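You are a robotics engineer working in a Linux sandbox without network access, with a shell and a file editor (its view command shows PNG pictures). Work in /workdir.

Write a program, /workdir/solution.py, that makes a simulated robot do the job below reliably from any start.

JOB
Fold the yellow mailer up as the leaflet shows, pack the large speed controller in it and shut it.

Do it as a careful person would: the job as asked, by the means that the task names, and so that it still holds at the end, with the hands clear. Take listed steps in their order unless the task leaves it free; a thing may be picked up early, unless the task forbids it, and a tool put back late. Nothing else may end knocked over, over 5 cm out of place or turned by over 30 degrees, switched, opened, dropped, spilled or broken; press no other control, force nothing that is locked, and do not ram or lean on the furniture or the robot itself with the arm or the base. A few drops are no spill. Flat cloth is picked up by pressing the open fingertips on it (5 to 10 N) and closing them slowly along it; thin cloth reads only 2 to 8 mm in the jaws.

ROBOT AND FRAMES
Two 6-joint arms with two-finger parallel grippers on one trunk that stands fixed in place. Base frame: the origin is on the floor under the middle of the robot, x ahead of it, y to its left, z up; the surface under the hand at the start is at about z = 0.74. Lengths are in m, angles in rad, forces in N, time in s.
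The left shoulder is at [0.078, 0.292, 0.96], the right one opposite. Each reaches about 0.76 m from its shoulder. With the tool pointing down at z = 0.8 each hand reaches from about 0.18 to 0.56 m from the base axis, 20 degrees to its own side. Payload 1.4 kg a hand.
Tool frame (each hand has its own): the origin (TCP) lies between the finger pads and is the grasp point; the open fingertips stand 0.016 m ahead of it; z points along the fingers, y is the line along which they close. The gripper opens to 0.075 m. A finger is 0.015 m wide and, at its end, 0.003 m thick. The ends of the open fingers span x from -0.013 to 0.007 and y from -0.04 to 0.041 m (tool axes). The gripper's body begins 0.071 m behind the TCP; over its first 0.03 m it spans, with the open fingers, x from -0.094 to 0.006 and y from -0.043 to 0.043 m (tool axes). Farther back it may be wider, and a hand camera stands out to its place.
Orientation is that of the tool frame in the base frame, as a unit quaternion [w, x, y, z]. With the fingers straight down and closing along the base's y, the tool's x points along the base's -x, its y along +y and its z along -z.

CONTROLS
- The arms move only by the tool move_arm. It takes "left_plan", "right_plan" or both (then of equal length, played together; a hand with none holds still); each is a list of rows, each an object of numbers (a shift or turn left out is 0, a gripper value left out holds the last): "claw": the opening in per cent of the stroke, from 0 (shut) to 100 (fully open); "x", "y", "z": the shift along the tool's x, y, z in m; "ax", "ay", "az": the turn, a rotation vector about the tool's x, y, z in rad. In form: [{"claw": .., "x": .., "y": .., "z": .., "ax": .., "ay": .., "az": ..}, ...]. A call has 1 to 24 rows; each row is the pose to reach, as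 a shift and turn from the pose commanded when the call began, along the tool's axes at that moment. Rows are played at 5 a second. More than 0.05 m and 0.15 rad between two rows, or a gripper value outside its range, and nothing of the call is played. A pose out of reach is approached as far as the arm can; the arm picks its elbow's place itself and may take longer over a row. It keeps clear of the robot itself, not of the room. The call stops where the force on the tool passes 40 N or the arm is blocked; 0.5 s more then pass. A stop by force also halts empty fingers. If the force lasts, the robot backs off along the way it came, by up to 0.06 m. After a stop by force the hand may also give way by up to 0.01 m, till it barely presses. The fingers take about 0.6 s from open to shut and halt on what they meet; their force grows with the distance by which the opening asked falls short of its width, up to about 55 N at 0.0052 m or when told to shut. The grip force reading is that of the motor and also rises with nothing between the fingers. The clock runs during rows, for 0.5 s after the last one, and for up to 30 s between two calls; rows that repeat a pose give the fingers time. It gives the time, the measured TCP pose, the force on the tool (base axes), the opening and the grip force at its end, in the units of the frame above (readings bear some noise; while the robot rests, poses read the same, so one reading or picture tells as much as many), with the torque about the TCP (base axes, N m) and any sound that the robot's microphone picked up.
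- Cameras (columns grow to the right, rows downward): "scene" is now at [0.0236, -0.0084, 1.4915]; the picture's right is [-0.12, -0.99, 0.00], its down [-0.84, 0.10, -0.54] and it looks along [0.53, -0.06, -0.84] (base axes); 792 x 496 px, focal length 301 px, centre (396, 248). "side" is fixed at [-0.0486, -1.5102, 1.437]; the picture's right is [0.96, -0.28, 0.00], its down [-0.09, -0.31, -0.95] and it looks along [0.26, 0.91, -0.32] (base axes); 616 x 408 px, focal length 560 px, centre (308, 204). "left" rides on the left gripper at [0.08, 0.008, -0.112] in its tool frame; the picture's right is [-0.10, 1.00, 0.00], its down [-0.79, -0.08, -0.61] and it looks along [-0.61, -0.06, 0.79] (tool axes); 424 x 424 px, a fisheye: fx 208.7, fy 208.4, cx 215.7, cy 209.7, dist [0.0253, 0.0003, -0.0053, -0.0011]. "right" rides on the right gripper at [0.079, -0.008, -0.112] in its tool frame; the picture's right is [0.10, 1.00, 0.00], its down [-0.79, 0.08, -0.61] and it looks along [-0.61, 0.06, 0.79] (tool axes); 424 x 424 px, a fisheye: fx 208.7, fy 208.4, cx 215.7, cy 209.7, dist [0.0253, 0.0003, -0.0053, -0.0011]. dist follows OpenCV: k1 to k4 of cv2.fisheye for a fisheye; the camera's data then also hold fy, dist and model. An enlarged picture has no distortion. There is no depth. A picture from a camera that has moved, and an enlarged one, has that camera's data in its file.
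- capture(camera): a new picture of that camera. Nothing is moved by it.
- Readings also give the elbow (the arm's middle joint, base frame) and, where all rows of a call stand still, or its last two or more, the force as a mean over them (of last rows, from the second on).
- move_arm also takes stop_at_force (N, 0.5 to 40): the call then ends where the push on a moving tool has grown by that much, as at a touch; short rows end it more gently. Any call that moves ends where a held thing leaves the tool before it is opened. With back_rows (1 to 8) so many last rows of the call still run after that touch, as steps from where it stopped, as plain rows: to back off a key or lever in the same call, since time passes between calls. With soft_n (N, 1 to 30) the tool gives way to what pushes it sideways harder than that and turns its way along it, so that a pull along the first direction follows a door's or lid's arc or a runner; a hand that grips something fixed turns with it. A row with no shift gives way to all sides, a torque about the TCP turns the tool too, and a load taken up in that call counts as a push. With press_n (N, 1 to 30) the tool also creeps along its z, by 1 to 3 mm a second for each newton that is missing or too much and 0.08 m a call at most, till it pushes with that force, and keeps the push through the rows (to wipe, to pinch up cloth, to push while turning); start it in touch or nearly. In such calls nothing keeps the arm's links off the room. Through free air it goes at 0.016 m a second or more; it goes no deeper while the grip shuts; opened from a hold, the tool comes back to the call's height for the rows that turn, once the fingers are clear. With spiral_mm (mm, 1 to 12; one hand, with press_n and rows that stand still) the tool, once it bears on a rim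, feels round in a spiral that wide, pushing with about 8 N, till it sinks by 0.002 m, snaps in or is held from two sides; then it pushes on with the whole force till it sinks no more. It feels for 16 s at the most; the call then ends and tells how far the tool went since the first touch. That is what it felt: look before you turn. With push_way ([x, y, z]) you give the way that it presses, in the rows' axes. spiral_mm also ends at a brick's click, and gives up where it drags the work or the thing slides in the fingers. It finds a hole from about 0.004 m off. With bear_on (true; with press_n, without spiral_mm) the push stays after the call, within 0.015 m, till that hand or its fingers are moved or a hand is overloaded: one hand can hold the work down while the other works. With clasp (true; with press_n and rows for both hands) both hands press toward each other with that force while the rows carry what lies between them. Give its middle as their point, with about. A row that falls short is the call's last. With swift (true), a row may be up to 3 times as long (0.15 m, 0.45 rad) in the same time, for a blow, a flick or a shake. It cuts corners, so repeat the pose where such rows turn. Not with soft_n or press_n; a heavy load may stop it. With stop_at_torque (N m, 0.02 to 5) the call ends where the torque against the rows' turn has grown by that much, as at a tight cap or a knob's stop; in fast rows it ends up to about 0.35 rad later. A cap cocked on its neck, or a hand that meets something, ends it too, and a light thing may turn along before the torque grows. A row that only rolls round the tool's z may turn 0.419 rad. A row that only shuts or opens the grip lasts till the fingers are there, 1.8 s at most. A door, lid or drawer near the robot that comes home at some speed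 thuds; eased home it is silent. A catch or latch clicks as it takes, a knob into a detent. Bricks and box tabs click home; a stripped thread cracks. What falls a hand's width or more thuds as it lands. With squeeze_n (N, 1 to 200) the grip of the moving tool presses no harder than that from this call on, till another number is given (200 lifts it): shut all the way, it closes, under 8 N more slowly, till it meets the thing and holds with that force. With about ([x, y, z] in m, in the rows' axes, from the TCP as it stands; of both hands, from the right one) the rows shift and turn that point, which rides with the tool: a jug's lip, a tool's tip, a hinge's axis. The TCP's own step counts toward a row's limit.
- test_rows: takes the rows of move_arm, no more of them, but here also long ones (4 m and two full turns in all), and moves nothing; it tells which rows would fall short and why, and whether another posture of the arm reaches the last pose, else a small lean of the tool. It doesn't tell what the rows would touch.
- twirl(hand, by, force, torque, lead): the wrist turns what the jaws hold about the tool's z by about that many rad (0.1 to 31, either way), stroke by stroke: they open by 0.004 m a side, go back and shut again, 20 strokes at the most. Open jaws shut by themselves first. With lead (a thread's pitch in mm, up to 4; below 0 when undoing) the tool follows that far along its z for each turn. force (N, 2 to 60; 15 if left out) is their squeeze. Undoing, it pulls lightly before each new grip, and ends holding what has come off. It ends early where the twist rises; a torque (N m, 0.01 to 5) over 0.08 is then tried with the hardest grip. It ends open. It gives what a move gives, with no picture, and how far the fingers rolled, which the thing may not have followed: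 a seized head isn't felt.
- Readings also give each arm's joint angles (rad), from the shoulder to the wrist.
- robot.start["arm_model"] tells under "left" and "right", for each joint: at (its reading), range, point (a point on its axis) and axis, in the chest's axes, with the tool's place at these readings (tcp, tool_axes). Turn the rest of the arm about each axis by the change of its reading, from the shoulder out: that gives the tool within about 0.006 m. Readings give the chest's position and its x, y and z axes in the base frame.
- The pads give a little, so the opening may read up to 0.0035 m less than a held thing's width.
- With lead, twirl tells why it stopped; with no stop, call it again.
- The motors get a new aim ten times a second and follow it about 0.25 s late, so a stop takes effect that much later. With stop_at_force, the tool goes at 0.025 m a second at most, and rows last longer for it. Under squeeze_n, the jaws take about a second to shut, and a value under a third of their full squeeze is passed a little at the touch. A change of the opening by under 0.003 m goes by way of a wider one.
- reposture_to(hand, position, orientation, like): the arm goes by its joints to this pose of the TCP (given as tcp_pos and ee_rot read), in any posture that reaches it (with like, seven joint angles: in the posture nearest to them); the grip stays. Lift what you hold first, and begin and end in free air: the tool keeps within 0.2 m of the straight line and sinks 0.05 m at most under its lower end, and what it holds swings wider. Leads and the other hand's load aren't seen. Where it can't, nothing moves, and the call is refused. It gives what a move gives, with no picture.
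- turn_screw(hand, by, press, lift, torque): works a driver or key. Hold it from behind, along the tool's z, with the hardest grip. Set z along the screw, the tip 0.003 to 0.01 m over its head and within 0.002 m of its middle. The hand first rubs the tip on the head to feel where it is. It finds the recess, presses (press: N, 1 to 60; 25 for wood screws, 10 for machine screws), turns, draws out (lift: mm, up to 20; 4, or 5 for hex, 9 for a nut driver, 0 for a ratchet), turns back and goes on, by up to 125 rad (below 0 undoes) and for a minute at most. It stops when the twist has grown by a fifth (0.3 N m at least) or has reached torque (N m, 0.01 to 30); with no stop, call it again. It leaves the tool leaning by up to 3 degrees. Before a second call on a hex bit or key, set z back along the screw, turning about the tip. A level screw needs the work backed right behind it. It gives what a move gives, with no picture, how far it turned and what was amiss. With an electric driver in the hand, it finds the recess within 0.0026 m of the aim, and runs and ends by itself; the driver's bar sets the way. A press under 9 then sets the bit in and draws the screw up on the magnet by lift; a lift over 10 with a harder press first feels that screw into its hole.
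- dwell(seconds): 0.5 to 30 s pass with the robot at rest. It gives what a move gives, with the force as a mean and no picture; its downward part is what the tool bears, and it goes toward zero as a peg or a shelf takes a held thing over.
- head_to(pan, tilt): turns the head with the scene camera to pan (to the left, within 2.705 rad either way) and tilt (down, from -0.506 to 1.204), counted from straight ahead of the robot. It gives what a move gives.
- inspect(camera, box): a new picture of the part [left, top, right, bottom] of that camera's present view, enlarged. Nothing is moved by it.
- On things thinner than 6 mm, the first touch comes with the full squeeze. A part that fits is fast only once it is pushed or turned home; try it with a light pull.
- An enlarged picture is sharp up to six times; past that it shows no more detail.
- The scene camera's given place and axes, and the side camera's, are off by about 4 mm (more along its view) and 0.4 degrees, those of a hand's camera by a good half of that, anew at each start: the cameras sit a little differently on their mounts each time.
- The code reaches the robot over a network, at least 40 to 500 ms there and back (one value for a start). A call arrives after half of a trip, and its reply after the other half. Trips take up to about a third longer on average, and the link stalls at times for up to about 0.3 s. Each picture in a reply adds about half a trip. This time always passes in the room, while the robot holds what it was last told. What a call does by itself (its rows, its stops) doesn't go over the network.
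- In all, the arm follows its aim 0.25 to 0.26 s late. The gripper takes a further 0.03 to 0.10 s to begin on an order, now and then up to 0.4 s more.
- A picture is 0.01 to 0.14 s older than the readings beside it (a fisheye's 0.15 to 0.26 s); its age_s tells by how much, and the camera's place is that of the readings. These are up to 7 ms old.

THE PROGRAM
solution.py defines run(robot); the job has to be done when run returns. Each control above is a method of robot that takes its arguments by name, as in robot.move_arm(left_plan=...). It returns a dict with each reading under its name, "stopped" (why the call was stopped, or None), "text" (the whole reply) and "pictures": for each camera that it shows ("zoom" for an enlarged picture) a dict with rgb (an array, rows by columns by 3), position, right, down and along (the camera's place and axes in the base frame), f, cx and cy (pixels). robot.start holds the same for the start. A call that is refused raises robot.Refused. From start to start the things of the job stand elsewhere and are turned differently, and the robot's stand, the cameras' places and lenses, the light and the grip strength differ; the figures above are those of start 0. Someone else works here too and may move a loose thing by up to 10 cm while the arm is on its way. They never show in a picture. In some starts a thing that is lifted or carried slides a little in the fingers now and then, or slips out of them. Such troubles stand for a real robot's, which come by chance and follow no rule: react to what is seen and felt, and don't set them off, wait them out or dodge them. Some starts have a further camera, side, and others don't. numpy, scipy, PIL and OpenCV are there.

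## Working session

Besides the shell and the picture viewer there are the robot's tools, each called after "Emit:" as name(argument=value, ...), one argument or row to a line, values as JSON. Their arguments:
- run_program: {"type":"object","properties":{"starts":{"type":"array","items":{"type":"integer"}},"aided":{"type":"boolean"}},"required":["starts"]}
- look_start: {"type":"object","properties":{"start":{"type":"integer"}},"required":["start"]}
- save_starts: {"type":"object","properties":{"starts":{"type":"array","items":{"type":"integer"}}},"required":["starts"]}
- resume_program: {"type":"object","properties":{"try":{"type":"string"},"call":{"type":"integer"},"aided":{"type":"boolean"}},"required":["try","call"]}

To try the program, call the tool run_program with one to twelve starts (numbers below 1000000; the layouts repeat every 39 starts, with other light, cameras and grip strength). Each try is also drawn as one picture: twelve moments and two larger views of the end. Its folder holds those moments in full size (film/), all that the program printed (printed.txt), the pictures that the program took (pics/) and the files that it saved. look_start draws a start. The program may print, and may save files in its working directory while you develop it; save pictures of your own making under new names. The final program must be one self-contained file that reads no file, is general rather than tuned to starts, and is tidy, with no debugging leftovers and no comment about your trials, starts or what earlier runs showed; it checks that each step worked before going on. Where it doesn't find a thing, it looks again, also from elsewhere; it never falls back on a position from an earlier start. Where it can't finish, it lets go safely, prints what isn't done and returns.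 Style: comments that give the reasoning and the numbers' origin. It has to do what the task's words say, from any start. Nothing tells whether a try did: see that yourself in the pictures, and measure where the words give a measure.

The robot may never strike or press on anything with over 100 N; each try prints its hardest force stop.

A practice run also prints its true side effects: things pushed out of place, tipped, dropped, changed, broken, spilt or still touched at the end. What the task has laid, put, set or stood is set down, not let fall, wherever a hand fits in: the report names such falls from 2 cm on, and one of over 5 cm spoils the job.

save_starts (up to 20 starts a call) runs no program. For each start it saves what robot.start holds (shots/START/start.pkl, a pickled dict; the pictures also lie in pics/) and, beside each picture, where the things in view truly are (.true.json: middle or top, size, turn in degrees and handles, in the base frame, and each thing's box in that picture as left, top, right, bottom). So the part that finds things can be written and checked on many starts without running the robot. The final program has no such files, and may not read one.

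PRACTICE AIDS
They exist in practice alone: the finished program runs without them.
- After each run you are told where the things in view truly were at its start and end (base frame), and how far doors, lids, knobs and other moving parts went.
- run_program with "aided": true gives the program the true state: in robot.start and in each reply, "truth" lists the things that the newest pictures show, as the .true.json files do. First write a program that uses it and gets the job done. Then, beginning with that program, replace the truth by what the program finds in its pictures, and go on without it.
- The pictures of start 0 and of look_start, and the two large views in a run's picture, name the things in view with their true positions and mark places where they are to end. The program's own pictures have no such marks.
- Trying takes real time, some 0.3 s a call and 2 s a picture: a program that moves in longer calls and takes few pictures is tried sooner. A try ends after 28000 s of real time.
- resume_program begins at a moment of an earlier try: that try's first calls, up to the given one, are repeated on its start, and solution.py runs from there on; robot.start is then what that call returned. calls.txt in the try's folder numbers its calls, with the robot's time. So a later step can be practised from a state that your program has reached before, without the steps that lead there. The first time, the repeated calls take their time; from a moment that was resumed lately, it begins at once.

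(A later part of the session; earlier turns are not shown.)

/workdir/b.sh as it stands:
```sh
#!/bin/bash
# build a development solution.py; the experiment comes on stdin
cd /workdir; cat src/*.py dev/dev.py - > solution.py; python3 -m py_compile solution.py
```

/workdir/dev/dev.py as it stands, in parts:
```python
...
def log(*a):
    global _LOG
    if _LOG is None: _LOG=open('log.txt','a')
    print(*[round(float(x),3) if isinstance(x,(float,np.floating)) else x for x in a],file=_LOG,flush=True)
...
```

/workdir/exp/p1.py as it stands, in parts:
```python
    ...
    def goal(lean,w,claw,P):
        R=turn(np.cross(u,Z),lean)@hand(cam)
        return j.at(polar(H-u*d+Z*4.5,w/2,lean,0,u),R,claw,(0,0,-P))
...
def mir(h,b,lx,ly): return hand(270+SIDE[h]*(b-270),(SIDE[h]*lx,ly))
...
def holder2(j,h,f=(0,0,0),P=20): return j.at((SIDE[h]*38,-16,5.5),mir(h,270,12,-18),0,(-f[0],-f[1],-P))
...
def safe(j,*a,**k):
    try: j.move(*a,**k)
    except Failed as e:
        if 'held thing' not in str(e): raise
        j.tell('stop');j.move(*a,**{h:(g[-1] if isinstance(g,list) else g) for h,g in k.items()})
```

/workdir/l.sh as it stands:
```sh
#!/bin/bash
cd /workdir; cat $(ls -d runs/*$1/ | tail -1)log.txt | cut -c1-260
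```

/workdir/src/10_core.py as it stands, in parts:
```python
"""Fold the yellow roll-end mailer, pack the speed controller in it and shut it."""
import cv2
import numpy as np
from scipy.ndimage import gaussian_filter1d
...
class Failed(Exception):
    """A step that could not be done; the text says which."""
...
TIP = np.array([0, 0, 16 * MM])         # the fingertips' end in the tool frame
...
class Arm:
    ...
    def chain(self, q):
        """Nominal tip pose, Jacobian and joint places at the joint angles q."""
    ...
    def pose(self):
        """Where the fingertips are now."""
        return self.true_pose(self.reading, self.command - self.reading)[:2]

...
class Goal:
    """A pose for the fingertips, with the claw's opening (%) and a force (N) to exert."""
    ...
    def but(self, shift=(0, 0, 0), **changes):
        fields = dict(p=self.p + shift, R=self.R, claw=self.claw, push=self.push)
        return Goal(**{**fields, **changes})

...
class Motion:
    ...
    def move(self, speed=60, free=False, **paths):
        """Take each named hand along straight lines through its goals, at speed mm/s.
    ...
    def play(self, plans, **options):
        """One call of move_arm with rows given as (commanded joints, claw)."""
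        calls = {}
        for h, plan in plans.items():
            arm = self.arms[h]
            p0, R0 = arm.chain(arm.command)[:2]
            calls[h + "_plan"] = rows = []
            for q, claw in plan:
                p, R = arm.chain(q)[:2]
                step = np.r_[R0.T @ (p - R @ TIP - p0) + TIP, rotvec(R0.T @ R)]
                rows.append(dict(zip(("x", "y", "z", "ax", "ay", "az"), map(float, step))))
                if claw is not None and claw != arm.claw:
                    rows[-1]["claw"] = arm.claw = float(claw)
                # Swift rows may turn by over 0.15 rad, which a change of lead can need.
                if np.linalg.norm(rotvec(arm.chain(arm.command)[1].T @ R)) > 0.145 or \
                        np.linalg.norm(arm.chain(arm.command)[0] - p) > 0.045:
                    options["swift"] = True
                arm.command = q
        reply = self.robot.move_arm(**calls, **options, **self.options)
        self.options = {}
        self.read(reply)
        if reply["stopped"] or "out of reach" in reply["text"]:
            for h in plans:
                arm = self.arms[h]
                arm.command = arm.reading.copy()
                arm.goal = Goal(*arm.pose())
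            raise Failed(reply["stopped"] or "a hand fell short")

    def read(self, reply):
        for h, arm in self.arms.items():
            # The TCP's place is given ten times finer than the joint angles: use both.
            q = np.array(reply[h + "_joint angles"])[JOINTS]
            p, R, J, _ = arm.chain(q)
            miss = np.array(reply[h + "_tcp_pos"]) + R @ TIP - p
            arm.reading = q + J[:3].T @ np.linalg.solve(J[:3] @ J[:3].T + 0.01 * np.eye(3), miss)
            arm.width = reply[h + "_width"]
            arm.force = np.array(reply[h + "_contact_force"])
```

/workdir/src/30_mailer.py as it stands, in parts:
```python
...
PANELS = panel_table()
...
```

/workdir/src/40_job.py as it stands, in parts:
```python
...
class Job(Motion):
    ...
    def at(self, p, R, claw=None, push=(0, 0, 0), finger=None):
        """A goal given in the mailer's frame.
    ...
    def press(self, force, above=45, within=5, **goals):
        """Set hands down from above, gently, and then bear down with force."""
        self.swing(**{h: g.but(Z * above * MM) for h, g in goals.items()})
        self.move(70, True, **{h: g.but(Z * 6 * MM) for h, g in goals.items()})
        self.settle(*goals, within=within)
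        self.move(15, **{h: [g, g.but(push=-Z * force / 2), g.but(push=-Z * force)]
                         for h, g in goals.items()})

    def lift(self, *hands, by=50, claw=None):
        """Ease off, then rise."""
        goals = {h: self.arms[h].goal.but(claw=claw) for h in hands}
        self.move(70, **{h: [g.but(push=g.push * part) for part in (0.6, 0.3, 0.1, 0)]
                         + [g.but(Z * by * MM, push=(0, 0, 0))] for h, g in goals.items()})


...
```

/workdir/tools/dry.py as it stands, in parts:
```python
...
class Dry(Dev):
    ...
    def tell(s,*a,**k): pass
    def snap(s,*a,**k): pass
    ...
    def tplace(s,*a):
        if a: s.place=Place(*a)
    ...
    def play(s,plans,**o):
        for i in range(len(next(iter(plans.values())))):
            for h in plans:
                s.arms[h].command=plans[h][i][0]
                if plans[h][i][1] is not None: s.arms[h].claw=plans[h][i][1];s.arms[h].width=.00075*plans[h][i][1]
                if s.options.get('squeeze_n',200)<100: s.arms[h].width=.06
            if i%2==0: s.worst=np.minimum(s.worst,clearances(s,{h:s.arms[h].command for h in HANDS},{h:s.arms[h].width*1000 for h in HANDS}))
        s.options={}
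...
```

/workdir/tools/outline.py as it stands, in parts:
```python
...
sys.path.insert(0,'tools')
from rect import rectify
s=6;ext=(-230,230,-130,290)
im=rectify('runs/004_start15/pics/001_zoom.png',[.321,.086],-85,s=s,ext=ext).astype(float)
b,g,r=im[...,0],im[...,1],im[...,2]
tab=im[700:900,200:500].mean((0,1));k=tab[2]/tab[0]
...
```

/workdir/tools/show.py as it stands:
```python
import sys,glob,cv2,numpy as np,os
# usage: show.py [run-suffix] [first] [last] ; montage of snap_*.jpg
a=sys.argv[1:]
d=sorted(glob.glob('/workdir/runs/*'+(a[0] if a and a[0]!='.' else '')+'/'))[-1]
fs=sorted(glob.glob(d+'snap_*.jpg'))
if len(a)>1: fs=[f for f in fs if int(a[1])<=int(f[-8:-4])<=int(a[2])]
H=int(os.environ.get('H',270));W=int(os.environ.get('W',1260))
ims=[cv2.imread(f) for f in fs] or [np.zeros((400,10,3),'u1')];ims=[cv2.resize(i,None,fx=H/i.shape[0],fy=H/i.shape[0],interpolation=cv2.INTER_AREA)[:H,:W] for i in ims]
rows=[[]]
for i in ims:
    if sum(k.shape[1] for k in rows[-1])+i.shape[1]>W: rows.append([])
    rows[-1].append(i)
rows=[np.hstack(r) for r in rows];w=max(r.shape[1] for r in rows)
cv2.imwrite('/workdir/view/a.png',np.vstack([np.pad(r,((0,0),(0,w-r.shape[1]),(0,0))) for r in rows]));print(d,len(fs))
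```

Emit:
resume_program(
  try="047_start28",
  call=227,
  aided=true,
)

```text
start 28: the program ran to its end; ended at 572 s after 11 calls; force stops 0; side effects: none; picture: runs/048_start28/film.png
truly, at the start (base frame, m): yellow mailer middle [0.406, 0.127, 0.741], turned -70.0 degrees; large speed controller middle [0.524, -0.156, 0.758], turned 98.0 degrees; yellow mailer inside top [0.41, 0.128, 0.743], turned -70.0 degrees; blue plug middle [0.372, -0.531, 0.746], turned -180.0 degrees; orange plug middle [0.317, -0.531, 0.746], turned -180.0 degrees; blue lead middle [0.375, -0.415, 0.743]; orange lead middle [0.32, -0.415, 0.743]; red plug middle [0.262, -0.529, 0.746], turned -180.0 degrees; red lead middle [0.265, -0.415, 0.743]; yellow mailer left front ear middle [0.299, 0.197, 0.741], turned to -0.0 degrees (shut 90.0, open 0.0); yellow mailer left outer wall middle [0.369, 0.23, 0.741], turned to -0.0 degrees (shut 90.0, open 0.0); yellow mailer front wall middle [0.333, 0.1, 0.741], turned to 0.0 degrees (shut 90.0, open 0.0); blue plug middle [0.372, -0.298, 0.746], turned 0.0 degrees; yellow mailer left wall top middle [0.359, 0.258, 0.741], turned to -0.0 degrees (shut 90.0, open 0.0); orange plug middle [0.317, -0.298, 0.746], turned 0.0 degrees; yellow mailer left inner wall middle [0.349, 0.285, 0.741], turned to -0.0 degrees (shut 90.0, open 0.0)
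truly, at the end (base frame, m): yellow mailer middle [0.387, 0.055, 0.741], turned -89.0 degrees; large speed controller middle [0.524, -0.156, 0.758], turned 98.0 degrees; yellow mailer inside top [0.391, 0.055, 0.743], turned -89.0 degrees; yellow mailer left front ear middle [0.354, 0.138, 0.768], turned to 81.4 degrees (shut 90.0, open 0.0); yellow mailer left back ear middle [0.417, 0.137, 0.769], turned to 86.2 degrees (shut 90.0, open 0.0); yellow mailer right inner wall middle [0.388, -0.034, 0.794], turned to 64.3 degrees (shut 90.0, open 0.0); yellow mailer left outer wall middle [0.385, 0.165, 0.742], turned to 0.6 degrees (shut 90.0, open 0.0); yellow mailer front wall middle [0.333, 0.054, 0.768], turned to 86.0 degrees (shut 90.0, open 0.0); yellow mailer right wall top middle [0.388, -0.06, 0.787], turned to 53.5 degrees (shut 90.0, open 0.0); yellow mailer right front ear middle [0.357, -0.027, 0.768], turned to 85.5 degrees (shut 90.0, open 0.0); yellow mailer back wall middle [0.441, 0.056, 0.768], turned to 84.2 degrees (shut 90.0, open 0.0); yellow mailer right outer wall middle [0.388, -0.045, 0.763], turned to 52.1 degrees (shut 90.0, open 0.0); yellow mailer left wall top middle [0.385, 0.195, 0.742], turned to 0.5 degrees (shut 90.0, open 0.0); yellow mailer right lid wing middle [0.452, -0.035, 0.844], turned to -4.7 degrees (shut 90.0, open 0.0); yellow mailer right back ear middle [0.42, -0.026, 0.769], turned to 86.0 degrees (shut 90.0, open 0.0); yellow mailer lid middle [0.449, 0.056, 0.844], turned to -0.9 degrees (shut 90.0, open 0.0)
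truly, parts that move: yellow mailer left front ear turns from 90 (shut) to 0 (open) degrees: -0 at the start, -0 to 81.4 on the way, 81.4 at the end; yellow mailer left outer wall turns from 90 (shut) to 0 (open) degrees: -0 at the start, -0 to 1 on the way, 0.6 at the end; yellow mailer front wall turns from 90 (shut) to 0 (open) degrees: 0 at the start, 0 to 86.5 on the way, 86 at the end; yellow mailer left wall top turns from 90 (shut) to 0 (open) degrees: -0 at the start, -0 to 0.5 on the way, 0.5 at the end; yellow mailer left inner wall turns from 90 (shut) to 0 (open) degrees: -0 at the start, -0 to 6.5 on the way, 6.5 at the end; yellow mailer right front ear turns from 90 (shut) to 0 (open) degrees: 89.2 at the start, 85.5 to 90.1 on the way, 85.5 at the end; yellow mailer right wall top turns from 90 (shut) to 0 (open) degrees: 97.8 at the start, 53.5 to 98.6 on the way, 53.5 at the end; yellow mailer right inner wall turns from 90 (shut) to 0 (open) degrees: 29.4 at the start, 29.4 to 120 on the way, 64.3 at the end
```

```bash
cd /workdir; ./l.sh
```

```text
228 (14, 38, 0, -1) L[-36.8,-17.5,6.6]f[-1,1,19] R[66.2,-18.6,16.6]f[6,-4,4]w38 g3 m[0,1,1] 0 t0 B=86 F=86 lbe=86 lfe=81 rI=47 rO=90 rT=98 rbe=90 rfe=90 rw=-4.7
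229 (14, 28, -3, 0) R[71.7,-18.8,16.0]f[7,-4,3]w28 g2 m[0,1,1] 0 t0 rI=58 rT=99
  !! 230 ['stopped in row 3 (right hand): the held thing left the tool; the commanded pose is now the measured one']
230 stop L[-35.6,-13.3,10.4]f[-1,-1,4] R[70.3,-17.7,16.6]f[-3,1,0]w33 g0 m[0,1,1] 0 t0 rI=71 rO=88 rT=85
  !! 231 ['the right forearm leant on something, up to 7 N']
231 (14, 22, -8, 1) L[-38.5,-11.0,11.4]f[-1,1,5] R[70.8,-16.0,18.8]f[9,-4,2]w24 g10 m[-2,3,3] 0 t1 lO=1.0 rI=77 rO=90
  !! 232 ['the left forearm leant on something, up to 10 N', 'stopped in row 3 (right hand): the held thing left the tool; the commanded pose is now the measured one']
232 stop L[-43.6,-8.2,11.9]f[0,1,1] R[71.8,-11.6,19.7]f[-3,2,2]w17 g2 m[-7,6,1] 1 t0 rI=105 rO=90 rT=71
  !! 233 ['the right forearm leant on something, up to 8 N']
233 (14, 16, -12, 2) L[-47.1,-6.1,11.9]f[-1,0,0] R[72.2,-12.4,19.8]f[7,-3,2]w16 g2 m[-7,9,2] -2 t0 B=86 lI=6 rI=106 rO=90 rT=69
  !! 234 ['the right forearm leant on something, up to 7 N']
234 (15, 10, -12, 2) R[71.4,-12.3,20.1]f[5,-1,4]w12 g18 m[-8,10,2] -2 t0 rI=112 rT=68
  !! 235 ['the right forearm leant on something, up to 7 N']
235 (16, 5, -12, 2) L[-46.3,-4.4,12.7]f[-1,0,0] R[63.6,-11.3,22.3]f[1,3,9]w10 g55 m[-13,11,2] -3 t1 rI=116 rT=63
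  !! 236 ['the right forearm leant on something, up to 5 N']
236 (16, 5, -5, -5) L[-41.3,-7.3,13.2]f[0,0,0] R[60.9,-14.2,21.2]f[-5,5,3]w9 g27 m[-17,4,2] 0 t0 rI=120 rT=60
238 snap off R[79.7,-24.8,89.2]f[0,0,-2]w34 g0 m[6,-2,1] 0 t0 B=84 lid=-0.9 rI=64 rO=52 rT=54 rbe=86 rfe=86
```

```bash
cd /workdir; cat > /tmp/e.py <<'E'
RESUME=(47,227)
def experiment(j):
    h='right';s=1;o='left';SKIP[:]=list(PANELS)
    def g(z,w,lean,f):
        R=mir(h,270,lean,-20)
        return j.at((s*85,-19,z),R,w/.75,(-s*1,0,f),finger=s*X)
    for a in((13,38,0,-1),(12,28,0,0),(12,22,-2,1),(12,17,-4,1),(12,14,-4,0),(12,12.5,-4,0),(12,11.5,-4,-2),(12,10.5,-4,-2),(10,10.5,-2,-5)):
        safe(j,30,**{h:g(*a),o:holder2(j,o)});j.tell(a)
    j.snap('p',('scene','right'),at=(70*s,0,40),rad=.1)
    j.lift(h,by=70,claw=45);j.snap('off',('scene',),at=(70*s,0,40),rad=.1)
E
cat exp/p1.py /tmp/e.py | ./b.sh
```

```text
(no output)
```

Emit:
resume_program(
  try="047_start28",
  call=227,
  aided=true,
)

```text
start 28: the program ran to its end; ended at 563 s after 5 calls; force stops 0; side effects: return box is still touched; return box right side is still touched; return box right inner is still touched; picture: runs/049_start28/film.png
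truly, at the start (base frame, m): yellow mailer middle [0.406, 0.127, 0.741], turned -70.0 degrees; large speed controller middle [0.524, -0.156, 0.758], turned 98.0 degrees; yellow mailer inside top [0.41, 0.128, 0.743], turned -70.0 degrees; blue plug middle [0.372, -0.531, 0.746], turned -180.0 degrees; orange plug middle [0.317, -0.531, 0.746], turned -180.0 degrees; blue lead middle [0.375, -0.415, 0.743]; orange lead middle [0.32, -0.415, 0.743]; red plug middle [0.262, -0.529, 0.746], turned -180.0 degrees; red lead middle [0.265, -0.415, 0.743]; yellow mailer left front ear middle [0.299, 0.197, 0.741], turned to -0.0 degrees (shut 90.0, open 0.0); yellow mailer left outer wall middle [0.369, 0.23, 0.741], turned to -0.0 degrees (shut 90.0, open 0.0); yellow mailer front wall middle [0.333, 0.1, 0.741], turned to 0.0 degrees (shut 90.0, open 0.0); blue plug middle [0.372, -0.298, 0.746], turned 0.0 degrees; yellow mailer left wall top middle [0.359, 0.258, 0.741], turned to -0.0 degrees (shut 90.0, open 0.0); orange plug middle [0.317, -0.298, 0.746], turned 0.0 degrees; yellow mailer left inner wall middle [0.349, 0.285, 0.741], turned to -0.0 degrees (shut 90.0, open 0.0)
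truly, at the end (base frame, m): yellow mailer middle [0.389, 0.062, 0.741], turned -89.0 degrees; large speed controller middle [0.524, -0.156, 0.758], turned 98.0 degrees; yellow mailer inside top [0.393, 0.062, 0.743], turned -89.0 degrees; yellow mailer right inner wall middle [0.39, -0.01, 0.771], turned to 95.3 degrees (shut 90.0, open 0.0); yellow mailer right outer wall middle [0.391, -0.021, 0.768], turned to 90.0 degrees (shut 90.0, open 0.0); yellow mailer right wall top middle [0.391, -0.018, 0.795], turned to 74.3 degrees (shut 90.0, open 0.0); yellow mailer left front ear middle [0.357, 0.145, 0.768], turned to 81.4 degrees (shut 90.0, open 0.0); yellow mailer right back ear middle [0.421, -0.018, 0.768], turned to 89.5 degrees (shut 90.0, open 0.0); yellow mailer front wall middle [0.336, 0.061, 0.768], turned to 86.4 degrees (shut 90.0, open 0.0); yellow mailer left back ear middle [0.419, 0.144, 0.768], turned to 86.5 degrees (shut 90.0, open 0.0); yellow mailer left outer wall middle [0.388, 0.172, 0.742], turned to 0.1 degrees (shut 90.0, open 0.0); yellow mailer back wall middle [0.443, 0.063, 0.768], turned to 86.2 degrees (shut 90.0, open 0.0); yellow mailer left wall top middle [0.387, 0.202, 0.742], turned to 0.5 degrees (shut 90.0, open 0.0); yellow mailer right lid wing middle [0.451, -0.028, 0.845], turned to -4.7 degrees (shut 90.0, open 0.0); yellow mailer lid middle [0.448, 0.063, 0.844], turned to -0.3 degrees (shut 90.0, open 0.0); yellow mailer left lid wing middle [0.447, 0.154, 0.845], turned to 0.1 degrees (shut 90.0, open 0.0)
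truly, parts that move: yellow mailer left front ear turns from 90 (shut) to 0 (open) degrees: -0 at the start, -0 to 81.4 on the way, 81.4 at the end; yellow mailer left outer wall turns from 90 (shut) to 0 (open) degrees: -0 at the start, -0 to 0.1 on the way, 0.1 at the end; yellow mailer front wall turns from 90 (shut) to 0 (open) degrees: 0 at the start, 0 to 86.5 on the way, 86.4 at the end; yellow mailer left wall top turns from 90 (shut) to 0 (open) degrees: -0 at the start, -0 to 0.5 on the way, 0.5 at the end; yellow mailer left inner wall turns from 90 (shut) to 0 (open) degrees: -0 at the start, -0 to -0 on the way, -0 at the end; yellow mailer right front ear turns from 90 (shut) to 0 (open) degrees: 89.2 at the start, 89.2 to 90 on the way, 89.5 at the end; yellow mailer right wall top turns from 90 (shut) to 0 (open) degrees: 97.8 at the start, 74.3 to 97.9 on the way, 74.3 at the end; yellow mailer right inner wall turns from 90 (shut) to 0 (open) degrees: 29.4 at the start, 29.4 to 95.3 on the way, 95.3 at the end
```

```bash
cd /workdir; ./l.sh
```

```text
228 (13, 38, 0, -1) L[-36.4,-18.9,6.2]f[0,1,20] R[66.3,-18.6,13.8]f[5,-3,2]w38 g2 m[0,1,1] 0 t0 B=86 F=86 lbe=86 lfe=81 rI=49 rO=89 rT=97 rbe=89 rfe=89 rw=-4.7
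229 (12, 28, 0, 0) R[70.3,-17.3,14.6]f[-3,3,-1]w31 g2 m[0,1,1] 0 t0 rI=56
230 (12, 22, -2, 1) R[72.8,-19.0,14.2]f[7,-3,2]w24 g14 m[0,1,1] 0 t0 rI=74 rO=90 rT=88
  !! 231 ['stopped in row 3 (right hand): the held thing left the tool; the commanded pose is now the measured one']
231 stop L[-39.1,-16.4,6.3]f[-2,-1,6] R[74.8,-17.5,15.2]f[-2,1,-1]w20 g0 m[0,1,1] 0 t0 rI=93 rO=89 rT=76
  !! 232 ['stopped in row 2 (left hand): the arm was blocked (arm near the other arm); the commanded pose is now the meas']
EXC [('experiment', 922), ('safe', 914), ('move', 254), ('follow', 753), ('follow', 299), ('play', 330)] Failed('stopped in row 2 (left hand): the arm was blocked (arm near the other arm); the commanded pose is now the measured one')
```

```bash
cd /workdir; cat > /tmp/e.py <<'E'
RESUME=(49,228)
def grip(j,h,w,**o):
    j.play({h:[(j.arms[h].command,w/.75)]},**o);j.arms[h].goal.claw=w/.75
def experiment(j):
    h='right';s=1;o='left';SKIP[:]=list(PANELS)
    j.lift(o,by=80);j.move(120,**{o:j.arms[o].goal.but(j.place.R@[-s*.13,-.01,.02])});j.tell('lifted')
    j.move(30,**{h:j.at((s*85,-19,12),mir(h,270,-3,-20),36/.75,(0,0,-1),finger=s*X)});j.tell()
    for w in(28,22,17,14,12.5,11,10,9,8):
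        grip(j,h,w);j.tell(w)
    j.snap('p',('scene','right'),at=(70*s,0,40),rad=.1)
    grip(j,h,30);j.tell('open')
E
cat exp/p1.py /tmp/e.py | ./b.sh
```

```text
(no output)
```

Emit:
resume_program(
  try="049_start28",
  call=228,
  aided=true,
)

```text
start 28: the program ran to its end; ended at 559 s after 1 calls; force stops 0; side effects: return box is still touched; return box right side is still touched; return box right inner is still touched; picture: runs/050_start28/film.png
truly, at the start (base frame, m): yellow mailer middle [0.406, 0.127, 0.741], turned -70.0 degrees; large speed controller middle [0.524, -0.156, 0.758], turned 98.0 degrees; yellow mailer inside top [0.41, 0.128, 0.743], turned -70.0 degrees; blue plug middle [0.372, -0.531, 0.746], turned -180.0 degrees; orange plug middle [0.317, -0.531, 0.746], turned -180.0 degrees; blue lead middle [0.375, -0.415, 0.743]; orange lead middle [0.32, -0.415, 0.743]; red plug middle [0.262, -0.529, 0.746], turned -180.0 degrees; red lead middle [0.265, -0.415, 0.743]; yellow mailer left front ear middle [0.299, 0.197, 0.741], turned to -0.0 degrees (shut 90.0, open 0.0); yellow mailer left outer wall middle [0.369, 0.23, 0.741], turned to -0.0 degrees (shut 90.0, open 0.0); yellow mailer front wall middle [0.333, 0.1, 0.741], turned to 0.0 degrees (shut 90.0, open 0.0); blue plug middle [0.372, -0.298, 0.746], turned 0.0 degrees; yellow mailer left wall top middle [0.359, 0.258, 0.741], turned to -0.0 degrees (shut 90.0, open 0.0); orange plug middle [0.317, -0.298, 0.746], turned 0.0 degrees; yellow mailer left inner wall middle [0.349, 0.285, 0.741], turned to -0.0 degrees (shut 90.0, open 0.0)
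truly, at the end (base frame, m): yellow mailer middle [0.389, 0.062, 0.741], turned -89.0 degrees; large speed controller middle [0.524, -0.156, 0.758], turned 98.0 degrees; yellow mailer inside top [0.393, 0.062, 0.743], turned -89.0 degrees; yellow mailer right inner wall middle [0.39, -0.001, 0.773], turned to 48.7 degrees (shut 90.0, open 0.0); yellow mailer right outer wall middle [0.39, -0.022, 0.768], turned to 89.0 degrees (shut 90.0, open 0.0); yellow mailer right wall top middle [0.39, -0.019, 0.794], turned to 97.2 degrees (shut 90.0, open 0.0); yellow mailer left front ear middle [0.357, 0.145, 0.768], turned to 81.4 degrees (shut 90.0, open 0.0); yellow mailer right back ear middle [0.421, -0.018, 0.768], turned to 89.3 degrees (shut 90.0, open 0.0); yellow mailer front wall middle [0.336, 0.061, 0.768], turned to 86.4 degrees (shut 90.0, open 0.0); yellow mailer left back ear middle [0.419, 0.143, 0.768], turned to 86.5 degrees (shut 90.0, open 0.0); yellow mailer left outer wall middle [0.388, 0.172, 0.742], turned to 0.1 degrees (shut 90.0, open 0.0); yellow mailer back wall middle [0.442, 0.062, 0.768], turned to 86.4 degrees (shut 90.0, open 0.0); yellow mailer left wall top middle [0.388, 0.202, 0.742], turned to 0.5 degrees (shut 90.0, open 0.0); yellow mailer right lid wing middle [0.45, -0.029, 0.845], turned to -4.7 degrees (shut 90.0, open 0.0); yellow mailer lid middle [0.447, 0.062, 0.844], turned to -0.3 degrees (shut 90.0, open 0.0); yellow mailer left lid wing middle [0.446, 0.153, 0.845], turned to 0.1 degrees (shut 90.0, open 0.0)
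truly, parts that move: yellow mailer left front ear turns from 90 (shut) to 0 (open) degrees: -0 at the start, -0 to 81.4 on the way, 81.4 at the end; yellow mailer left outer wall turns from 90 (shut) to 0 (open) degrees: -0 at the start, -0 to 0.1 on the way, 0.1 at the end; yellow mailer front wall turns from 90 (shut) to 0 (open) degrees: 0 at the start, 0 to 86.5 on the way, 86.4 at the end; yellow mailer left wall top turns from 90 (shut) to 0 (open) degrees: -0 at the start, -0 to 0.5 on the way, 0.5 at the end; yellow mailer left inner wall turns from 90 (shut) to 0 (open) degrees: -0 at the start, -0 to -0 on the way, -0 at the end; yellow mailer right front ear turns from 90 (shut) to 0 (open) degrees: 89.2 at the start, 89.2 to 89.3 on the way, 89.3 at the end; yellow mailer right wall top turns from 90 (shut) to 0 (open) degrees: 97.8 at the start, 97.2 to 97.9 on the way, 97.2 at the end; yellow mailer right inner wall turns from 90 (shut) to 0 (open) degrees: 29.4 at the start, 29.4 to 51 on the way, 48.7 at the end
```

```bash
cd /workdir; ./l.sh
```

```text
  !! 229 ['left hand out of reach, approached as far as the arm can: row 3 (row 3: the arm would meet the other arm; shor']
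EXC [('experiment', 920), ('lift', 657), ('move', 254), ('follow', 753), ('follow', 299), ('play', 330)] Failed('a hand fell short')
```

```bash
cd /workdir; cat >> exp/p1.py <<'E'
def grip(j,h,w,**o):
    j.play({h:[(j.arms[h].command,w/.75)]},**o);j.arms[h].goal.claw=w/.75
E
cat > /tmp/e.py <<'E'
RESUME=(46,225)
def experiment(j):
    h='right';s=1;o='left';SKIP[:]=list(PANELS)
    j.lift(o,by=80);j.move(120,**{o:j.arms[o].goal.but(j.place.R@[-s*.13,-.01,.02])});j.tell('lifted')
    j.move(30,**{h:[j.at((s*85,-19,24),mir(h,270,4,-20),36/.75,(0,0,-2),finger=s*X),j.at((s*85,-19,12),mir(h,270,-3,-20),36/.75,(0,0,-1),finger=s*X)]});j.tell()
    for w in(28,22,17,14,12.5,11,10,9,8):
        grip(j,h,w);j.tell(w)
    j.snap('p',('scene','right'),at=(70*s,0,40),rad=.1)
    grip(j,h,30);j.tell('open')
E
cat exp/p1.py /tmp/e.py | ./b.sh
```

```text
(no output)
```

Emit:
resume_program(
  try="046_start28",
  call=225,
  aided=true,
)

```text
start 28: the program ran to its end; ended at 562 s after 5 calls; force stops 0; side effects: return box right side is still touched; return box right inner is still touched; picture: runs/051_start28/film.png
truly, at the start (base frame, m): yellow mailer middle [0.406, 0.127, 0.741], turned -70.0 degrees; large speed controller middle [0.524, -0.156, 0.758], turned 98.0 degrees; yellow mailer inside top [0.41, 0.128, 0.743], turned -70.0 degrees; blue plug middle [0.372, -0.531, 0.746], turned -180.0 degrees; orange plug middle [0.317, -0.531, 0.746], turned -180.0 degrees; blue lead middle [0.375, -0.415, 0.743]; orange lead middle [0.32, -0.415, 0.743]; red plug middle [0.262, -0.529, 0.746], turned -180.0 degrees; red lead middle [0.265, -0.415, 0.743]; yellow mailer left front ear middle [0.299, 0.197, 0.741], turned to -0.0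 degrees (shut 90.0, open 0.0); yellow mailer left outer wall middle [0.369, 0.23, 0.741], turned to -0.0 degrees (shut 90.0, open 0.0); yellow mailer front wall middle [0.333, 0.1, 0.741], turned to 0.0 degrees (shut 90.0, open 0.0); blue plug middle [0.372, -0.298, 0.746], turned 0.0 degrees; yellow mailer left wall top middle [0.359, 0.258, 0.741], turned to -0.0 degrees (shut 90.0, open 0.0); orange plug middle [0.317, -0.298, 0.746], turned 0.0 degrees; yellow mailer left inner wall middle [0.349, 0.285, 0.741], turned to -0.0 degrees (shut 90.0, open 0.0)
truly, at the end (base frame, m): yellow mailer middle [0.391, 0.07, 0.741], turned -89.0 degrees; large speed controller middle [0.524, -0.156, 0.758], turned 98.0 degrees; yellow mailer inside top [0.395, 0.07, 0.743], turned -89.0 degrees; yellow mailer right inner wall middle [0.392, -0.002, 0.771], turned to 86.1 degrees (shut 90.0, open 0.0); yellow mailer right outer wall middle [0.392, -0.014, 0.768], turned to 88.8 degrees (shut 90.0, open 0.0); yellow mailer right wall top middle [0.392, -0.011, 0.795], turned to 81.3 degrees (shut 90.0, open 0.0); yellow mailer right back ear middle [0.423, -0.01, 0.768], turned to 89.3 degrees (shut 90.0, open 0.0); yellow mailer front wall middle [0.338, 0.068, 0.768], turned to 86.4 degrees (shut 90.0, open 0.0); yellow mailer back wall middle [0.444, 0.071, 0.768], turned to 86.1 degrees (shut 90.0, open 0.0); yellow mailer right lid wing middle [0.453, -0.02, 0.845], turned to -4.7 degrees (shut 90.0, open 0.0); yellow mailer left lid wing middle [0.447, 0.162, 0.845], turned to 0.1 degrees (shut 90.0, open 0.0); yellow mailer left inner wall middle [0.387, 0.238, 0.746], turned to 6.6 degrees (shut 90.0, open 0.0); yellow mailer left front ear middle [0.358, 0.152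, 0.768], turned to 81.4 degrees (shut 90.0, open 0.0); yellow mailer left wall top middle [0.388, 0.209, 0.742], turned to 0.4 degrees (shut 90.0, open 0.0); yellow mailer left outer wall middle [0.388, 0.18, 0.742], turned to 0.6 degrees (shut 90.0, open 0.0); yellow mailer lid middle [0.449, 0.071, 0.844], turned to -0.2 degrees (shut 90.0, open 0.0)
truly, parts that move: yellow mailer left front ear turns from 90 (shut) to 0 (open) degrees: -0 at the start, -0 to 81.4 on the way, 81.4 at the end; yellow mailer left outer wall turns from 90 (shut) to 0 (open) degrees: -0 at the start, -0 to 0.6 on the way, 0.6 at the end; yellow mailer front wall turns from 90 (shut) to 0 (open) degrees: 0 at the start, 0 to 86.5 on the way, 86.4 at the end; yellow mailer left wall top turns from 90 (shut) to 0 (open) degrees: -0 at the start, -0 to 0.5 on the way, 0.4 at the end; yellow mailer left inner wall turns from 90 (shut) to 0 (open) degrees: -0 at the start, -0 to 6.6 on the way, 6.6 at the end; yellow mailer right front ear turns from 90 (shut) to 0 (open) degrees: 89.2 at the start, 89.2 to 89.5 on the way, 89.3 at the end; yellow mailer right wall top turns from 90 (shut) to 0 (open) degrees: 97.8 at the start, 81.3 to 98.1 on the way, 81.3 at the end; yellow mailer right inner wall turns from 90 (shut) to 0 (open) degrees: 29.4 at the start, 29.4 to 86.1 on the way, 86.1 at the end
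```

```bash
cd /workdir; ./l.sh
```

```text
227 lifted L[-167.5,-25.7,105.8]f[1,4,0] R[66.9,-24.1,36.5]f[2,-1,5]w35 g1 m[0,1,1] 0 t0 B=86 F=86 lI=6 lfe=81 rI=29 rO=88 rT=98 rbe=89 rfe=89 rw=-4.7
228  R[67.9,-18.5,13.0]f[5,-2,2]w36 g2 m[0,2,1] 1 t0 rI=54
229 28 R[67.5,-19.2,10.8]f[3,-2,2]w28 g4 m[-3,2,2] 0 t0 rI=66 rO=90 rT=94
  !! 230 ['stopped in row 1 (right hand): the held thing left the tool; the commanded pose is now the measured one']
EXC [('experiment', 923), ('grip', 916), ('play', 330)] Failed('stopped in row 1 (right hand): the held thing left the tool; the commanded pose is now the measured one')
```

```bash
cd /workdir; python3 - <<'E'
p='src/10_core.py';s=open(p).read()
old=s[s.index('        if reply["stopped"] or "out of reach"'):s.index('    def read(self, reply)')]
new='''        if reply["stopped"] or "out of reach" in reply["text"]:
            for h in plans:
                self.arms[h].command = self.arms[h].reading.copy()
            if "held thing left" in str(reply["stopped"]):
                # Card that gives way between the fingers reads as a lost thing: go on.
                row = int(re.search(r"row (\\d+)", reply["stopped"]).group(1)) - 1
                return self.resume({h: plan[row:] or plan[-1:] for h, plan in plans.items()})
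            for h in plans:
                self.arms[h].goal = Goal(*self.arms[h].pose())
            raise Failed(reply["stopped"] or "a hand fell short")

    def resume(self, plans):
        """After a stop, build the lead up again over a few rows, and play what was left."""
        ramps = {}
        for h, plan in plans.items():
            arm, (q, claw) = self.arms[h], plan[0]
            ramps[h] = [(arm.command + part * (q - arm.command), claw) for part in (0.2, 0.6, 1)]
            arm.claw = None
        self.play(ramps)
        self.play(plans)

'''
s=s.replace(old,new).replace('import cv2\n','import re\n\nimport cv2\n',1)
open(p,'w').write(s)
E
cat > /tmp/e.py <<'E'
RESUME=(51,229)
def experiment(j):
    h='right';s=1;o='left';SKIP[:]=list(PANELS)
    for w in(22,17,14,12.5,11,10,9,8):
        grip(j,h,w);j.tell(w)
    j.snap('p',('scene','right'),at=(70*s,0,40),rad=.1)
    grip(j,h,30);j.tell('open')
    j.lift(h,by=120,claw=60);j.tell('off')
    g=j.arms[h].goal;a=j.arms[h]
    for k in range(3):
        j.move(**{h:[g.but([.02,-.02,.02]),g]});log(k,(a.pose()[0]-g.p)*1000,(a.command-a.reading)*1000)
        p,R=a.chain(a.command)[:2];q=Rotation.from_matrix(R).as_quat()
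        r=j.robot.reposture_to(hand=h,position=list(p-R@TIP),orientation=[q[3],*q[:3]]);j.read(r);log(r['clock'],(a.command-a.reading)*1000,r['text'][:100].split('clock')[0])
E
cat exp/p1.py /tmp/e.py | ./b.sh
```

```text
(no output)
```

Emit:
resume_program(
  try="051_start28",
  call=229,
  aided=true,
)

```text
start 28: the program ran to its end; ended at 590 s after 22 calls; force stops 0; side effects: none; picture: runs/052_start28/film.png
truly, at the start (base frame, m): yellow mailer middle [0.406, 0.127, 0.741], turned -70.0 degrees; large speed controller middle [0.524, -0.156, 0.758], turned 98.0 degrees; yellow mailer inside top [0.41, 0.128, 0.743], turned -70.0 degrees; blue plug middle [0.372, -0.531, 0.746], turned -180.0 degrees; orange plug middle [0.317, -0.531, 0.746], turned -180.0 degrees; blue lead middle [0.375, -0.415, 0.743]; orange lead middle [0.32, -0.415, 0.743]; red plug middle [0.262, -0.529, 0.746], turned -180.0 degrees; red lead middle [0.265, -0.415, 0.743]; yellow mailer left front ear middle [0.299, 0.197, 0.741], turned to -0.0 degrees (shut 90.0, open 0.0); yellow mailer left outer wall middle [0.369, 0.23, 0.741], turned to -0.0 degrees (shut 90.0, open 0.0); yellow mailer front wall middle [0.333, 0.1, 0.741], turned to 0.0 degrees (shut 90.0, open 0.0); blue plug middle [0.372, -0.298, 0.746], turned 0.0 degrees; yellow mailer left wall top middle [0.359, 0.258, 0.741], turned to -0.0 degrees (shut 90.0, open 0.0); orange plug middle [0.317, -0.298, 0.746], turned 0.0 degrees; yellow mailer left inner wall middle [0.349, 0.285, 0.741], turned to -0.0 degrees (shut 90.0, open 0.0)
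truly, at the end (base frame, m): yellow mailer middle [0.391, 0.076, 0.741], turned -89.0 degrees; large speed controller middle [0.524, -0.156, 0.758], turned 98.0 degrees; yellow mailer inside top [0.395, 0.076, 0.743], turned -89.0 degrees; yellow mailer right wall top middle [0.392, -0.005, 0.795], turned to 77.8 degrees (shut 90.0, open 0.0); yellow mailer right lid wing middle [0.454, -0.014, 0.845], turned to -4.7 degrees (shut 90.0, open 0.0); yellow mailer right inner wall middle [0.392, -0.001, 0.77], turned to 101.2 degrees (shut 90.0, open 0.0); yellow mailer right outer wall middle [0.393, -0.008, 0.768], turned to 89.6 degrees (shut 90.0, open 0.0); yellow mailer left lid wing middle [0.45, 0.168, 0.845], turned to 0.1 degrees (shut 90.0, open 0.0); yellow mailer left front ear middle [0.359, 0.158, 0.768], turned to 81.4 degrees (shut 90.0, open 0.0); yellow mailer left inner wall middle [0.388, 0.244, 0.745], turned to 6.6 degrees (shut 90.0, open 0.0); yellow mailer lid middle [0.451, 0.077, 0.844], turned to -0.2 degrees (shut 90.0, open 0.0); yellow mailer left wall top middle [0.389, 0.216, 0.742], turned to 0.4 degrees (shut 90.0, open 0.0); yellow mailer tuck flap middle [0.457, 0.077, 0.917], turned to 0.5 degrees (shut 90.0, open 0.0); yellow mailer right back ear middle [0.424, -0.004, 0.768], turned to 89.4 degrees (shut 90.0, open 0.0); yellow mailer left outer wall middle [0.389, 0.186, 0.742], turned to 0.4 degrees (shut 90.0, open 0.0); yellow mailer left back ear middle [0.421, 0.158, 0.768], turned to 86.0 degrees (shut 90.0, open 0.0)
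truly, parts that move: yellow mailer left front ear turns from 90 (shut) to 0 (open) degrees: -0 at the start, -0 to 81.4 on the way, 81.4 at the end; yellow mailer left outer wall turns from 90 (shut) to 0 (open) degrees: -0 at the start, -0 to 0.6 on the way, 0.4 at the end; yellow mailer front wall turns from 90 (shut) to 0 (open) degrees: 0 at the start, 0 to 86.5 on the way, 86.3 at the end; yellow mailer left wall top turns from 90 (shut) to 0 (open) degrees: -0 at the start, -0 to 0.5 on the way, 0.4 at the end; yellow mailer left inner wall turns from 90 (shut) to 0 (open) degrees: -0 at the start, -0 to 6.6 on the way, 6.6 at the end; yellow mailer right front ear turns from 90 (shut) to 0 (open) degrees: 89.2 at the start, 89.2 to 90 on the way, 90 at the end; yellow mailer right wall top turns from 90 (shut) to 0 (open) degrees: 97.8 at the start, 70.4 to 98.1 on the way, 77.8 at the end; yellow mailer right inner wall turns from 90 (shut) to 0 (open) degrees: 29.4 at the start, 29.4 to 107.2 on the way, 101.2 at the end
```

```bash
cd /workdir; ./l.sh; python3 tools/show.py
```

```text
  !! 230 ['stopped in row 1 (right hand): the held thing left the tool; the commanded pose is now the measured one']
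232 22 L[-167.6,-26.1,104.9]f[0,-1,1] R[66.0,-18.9,11.1]f[4,-2,2]w22 g2 m[-8,3,1] 0 t0 B=86 F=86 lI=7 lfe=81 rI=88 rO=89 rT=80 rbe=90 rfe=89 rw=-4.7
233 17 R[66.1,-18.8,10.7]f[3,-1,1]w16 g2 m[-10,3,2] 0 t0 rI=102 rO=90 rT=71
  !! 234 ['stopped in row 1 (right hand): the held thing left the tool; the commanded pose is now the measured one']
236 14 R[65.7,-18.9,10.2]f[2,-1,0]w14 g0 m[-13,3,1] 0 t0 rI=107
237 12.5 R[65.6,-19.0,10.1]f[2,-1,1]w12 g1 m[-13,3,1] 0 t0 
238 11 R[65.5,-18.9,10.0]f[3,-2,1]w11 g1 m[-14,3,2] 0 t0 rI=103 rT=77
239 10 R[65.4,-18.9,10.1]f[3,-2,2]w9 g22 m[-14,3,2] 0 t0 
240 9 R[65.4,-18.9,10.0]f[3,-2,3]w10 g7 m[-14,3,2] 0 t0 rI=103 rT=78
241 8 R[65.3,-18.9,10.0]f[3,-1,2]w10 g15 m[-14,3,2] 0 t0 
243 snap p R[65.3,-18.9,10.0]f[3,-1,2]w10 g15 m[-14,3,2] 0 t0 lbe=86
244 open R[65.2,-19.0,10.0]f[1,-2,1]w31 g0 m[-14,3,1] 0 t0 rI=101
245 off R[64.4,-18.1,131.1]f[0,-1,-3]w46 g0 m[-14,3,1] 0 t0 
0 [ 0.5  3.  -3. ] [  6.1  20.6  16.5 -12.1  22.5  14. ]
583.8 [  6.3  20.7  14.4 -13.3  22.4  14. ] 
1 [-1.1  1.8 -2.4] [  4.3  19.5  21.2 -25.   19.3   9. ]
587.0 [  3.9  19.2  21.2 -24.7  17.5   9. ] 
2 [-1.1  1.  -2.8] [  5.2  24.1  12.2 -17.7  19.    9.1]
590.2 [  4.9  24.   11.4 -16.4  19.1   9.1] 
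/workdir/runs/052_start28/ 1
```

```bash
cd /workdir; cat > /tmp/e.py <<'E'
RESUME=(52,245)
def experiment(j):
    h='right';s=1;o='left';SKIP[:]=list(PANELS);j.tplace()
    g=j.at((s*79,-5,58),mir(h,270,10,-20),0)
    j.press(5,**{h:g});j.tell(5)
    for F in(10,15,20,26):
        j.move(**{h:g.but(push=-Z*F)});j.tell(F)
    j.lift(h,by=60);j.snap('p',('scene','right'),at=(70*s,0,40),rad=.1)
E
cat exp/p1.py /tmp/e.py | ./b.sh
```

```text
(no output)
```

Emit:
resume_program(
  try="052_start28",
  call=245,
  aided=true,
)

```text
start 28: the program ran to its end; ended at 596 s after 10 calls; force stops 0; side effects: none; picture: runs/053_start28/film.png
truly, at the start (base frame, m): yellow mailer middle [0.406, 0.127, 0.741], turned -70.0 degrees; large speed controller middle [0.524, -0.156, 0.758], turned 98.0 degrees; yellow mailer inside top [0.41, 0.128, 0.743], turned -70.0 degrees; blue plug middle [0.372, -0.531, 0.746], turned -180.0 degrees; orange plug middle [0.317, -0.531, 0.746], turned -180.0 degrees; blue lead middle [0.375, -0.415, 0.743]; orange lead middle [0.32, -0.415, 0.743]; red plug middle [0.262, -0.529, 0.746], turned -180.0 degrees; red lead middle [0.265, -0.415, 0.743]; yellow mailer left front ear middle [0.299, 0.197, 0.741], turned to -0.0 degrees (shut 90.0, open 0.0); yellow mailer left outer wall middle [0.369, 0.23, 0.741], turned to -0.0 degrees (shut 90.0, open 0.0); yellow mailer front wall middle [0.333, 0.1, 0.741], turned to 0.0 degrees (shut 90.0, open 0.0); blue plug middle [0.372, -0.298, 0.746], turned 0.0 degrees; yellow mailer left wall top middle [0.359, 0.258, 0.741], turned to -0.0 degrees (shut 90.0, open 0.0); orange plug middle [0.317, -0.298, 0.746], turned 0.0 degrees; yellow mailer left inner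 wall middle [0.349, 0.285, 0.741], turned to -0.0 degrees (shut 90.0, open 0.0)
truly, at the end (base frame, m): yellow mailer middle [0.391, 0.075, 0.742], turned -89.0 degrees; large speed controller middle [0.524, -0.156, 0.758], turned 98.0 degrees; yellow mailer inside top [0.395, 0.075, 0.743], turned -89.0 degrees; yellow mailer right lid wing middle [0.454, -0.015, 0.845], turned to -4.8 degrees (shut 90.0, open 0.0); yellow mailer right wall top middle [0.393, -0.005, 0.794], turned to 95.1 degrees (shut 90.0, open 0.0); yellow mailer right inner wall middle [0.392, -0.001, 0.768], turned to 84.1 degrees (shut 90.0, open 0.0); yellow mailer right outer wall middle [0.393, -0.009, 0.768], turned to 89.4 degrees (shut 90.0, open 0.0); yellow mailer right front ear middle [0.362, -0.006, 0.768], turned to 89.4 degrees (shut 90.0, open 0.0); yellow mailer lid middle [0.451, 0.076, 0.844], turned to -0.2 degrees (shut 90.0, open 0.0); yellow mailer right back ear middle [0.424, -0.005, 0.768], turned to 89.4 degrees (shut 90.0, open 0.0); yellow mailer left lid wing middle [0.449, 0.167, 0.845], turned to 0.1 degrees (shut 90.0, open 0.0); yellow mailer tuck flap middle [0.457, 0.076, 0.917], turned to 0.5 degrees (shut 90.0, open 0.0); yellow mailer left front ear middle [0.358, 0.158, 0.768], turned to 81.4 degrees (shut 90.0, open 0.0); yellow mailer left inner wall middle [0.388, 0.244, 0.745], turned to 6.6 degrees (shut 90.0, open 0.0); yellow mailer left wall top middle [0.388, 0.215, 0.742], turned to 0.4 degrees (shut 90.0, open 0.0); yellow mailer left outer wall middle [0.389, 0.185, 0.742], turned to 0.3 degrees (shut 90.0, open 0.0)
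truly, parts that move: yellow mailer left front ear turns from 90 (shut) to 0 (open) degrees: -0 at the start, -0 to 81.4 on the way, 81.4 at the end; yellow mailer left outer wall turns from 90 (shut) to 0 (open) degrees: -0 at the start, -0 to 0.6 on the way, 0.3 at the end; yellow mailer front wall turns from 90 (shut) to 0 (open) degrees: 0 at the start, 0 to 86.5 on the way, 86.3 at the end; yellow mailer left wall top turns from 90 (shut) to 0 (open) degrees: -0 at the start, -0 to 0.5 on the way, 0.4 at the end; yellow mailer left inner wall turns from 90 (shut) to 0 (open) degrees: -0 at the start, -0 to 6.6 on the way, 6.6 at the end; yellow mailer right front ear turns from 90 (shut) to 0 (open) degrees: 89.2 at the start, 89.2 to 90 on the way, 89.4 at the end; yellow mailer right wall top turns from 90 (shut) to 0 (open) degrees: 97.8 at the start, 70.4 to 98.1 on the way, 95.1 at the end; yellow mailer right inner wall turns from 90 (shut) to 0 (open) degrees: 29.4 at the start, 29.4 to 107.2 on the way, 84.1 at the end
```

```bash
cd /workdir; ./l.sh; H=400 python3 tools/show.py
```

```text
  !! 248 ['heard: click']
248 5 L[-152.5,-27.5,105.0]f[0,0,-1] R[75.6,-6.8,62.0]f[0,0,4] m[1,1,2] 0 t0 B=86 F=86 lI=7 lfe=81 rI=98 rO=90 rT=81 rbe=89 rfe=89 rw=-4.7
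249 10  m[1,1,2] 0 t0 rI=92 rT=87
250 15 R[77.1,-7.9,60.3]f[0,-1,16] m[2,1,5] 0 t2 rI=84 rT=95
251 20  m[2,1,5] 0 t2 
252 26 R[76.7,-7.6,60.4]f[-1,-1,19] m[2,1,5] 0 t2 
255 snap p R[77.2,-4.9,119.8]f[0,0,-2] m[2,1,2] 0 t0 
/workdir/runs/053_start28/ 1
```

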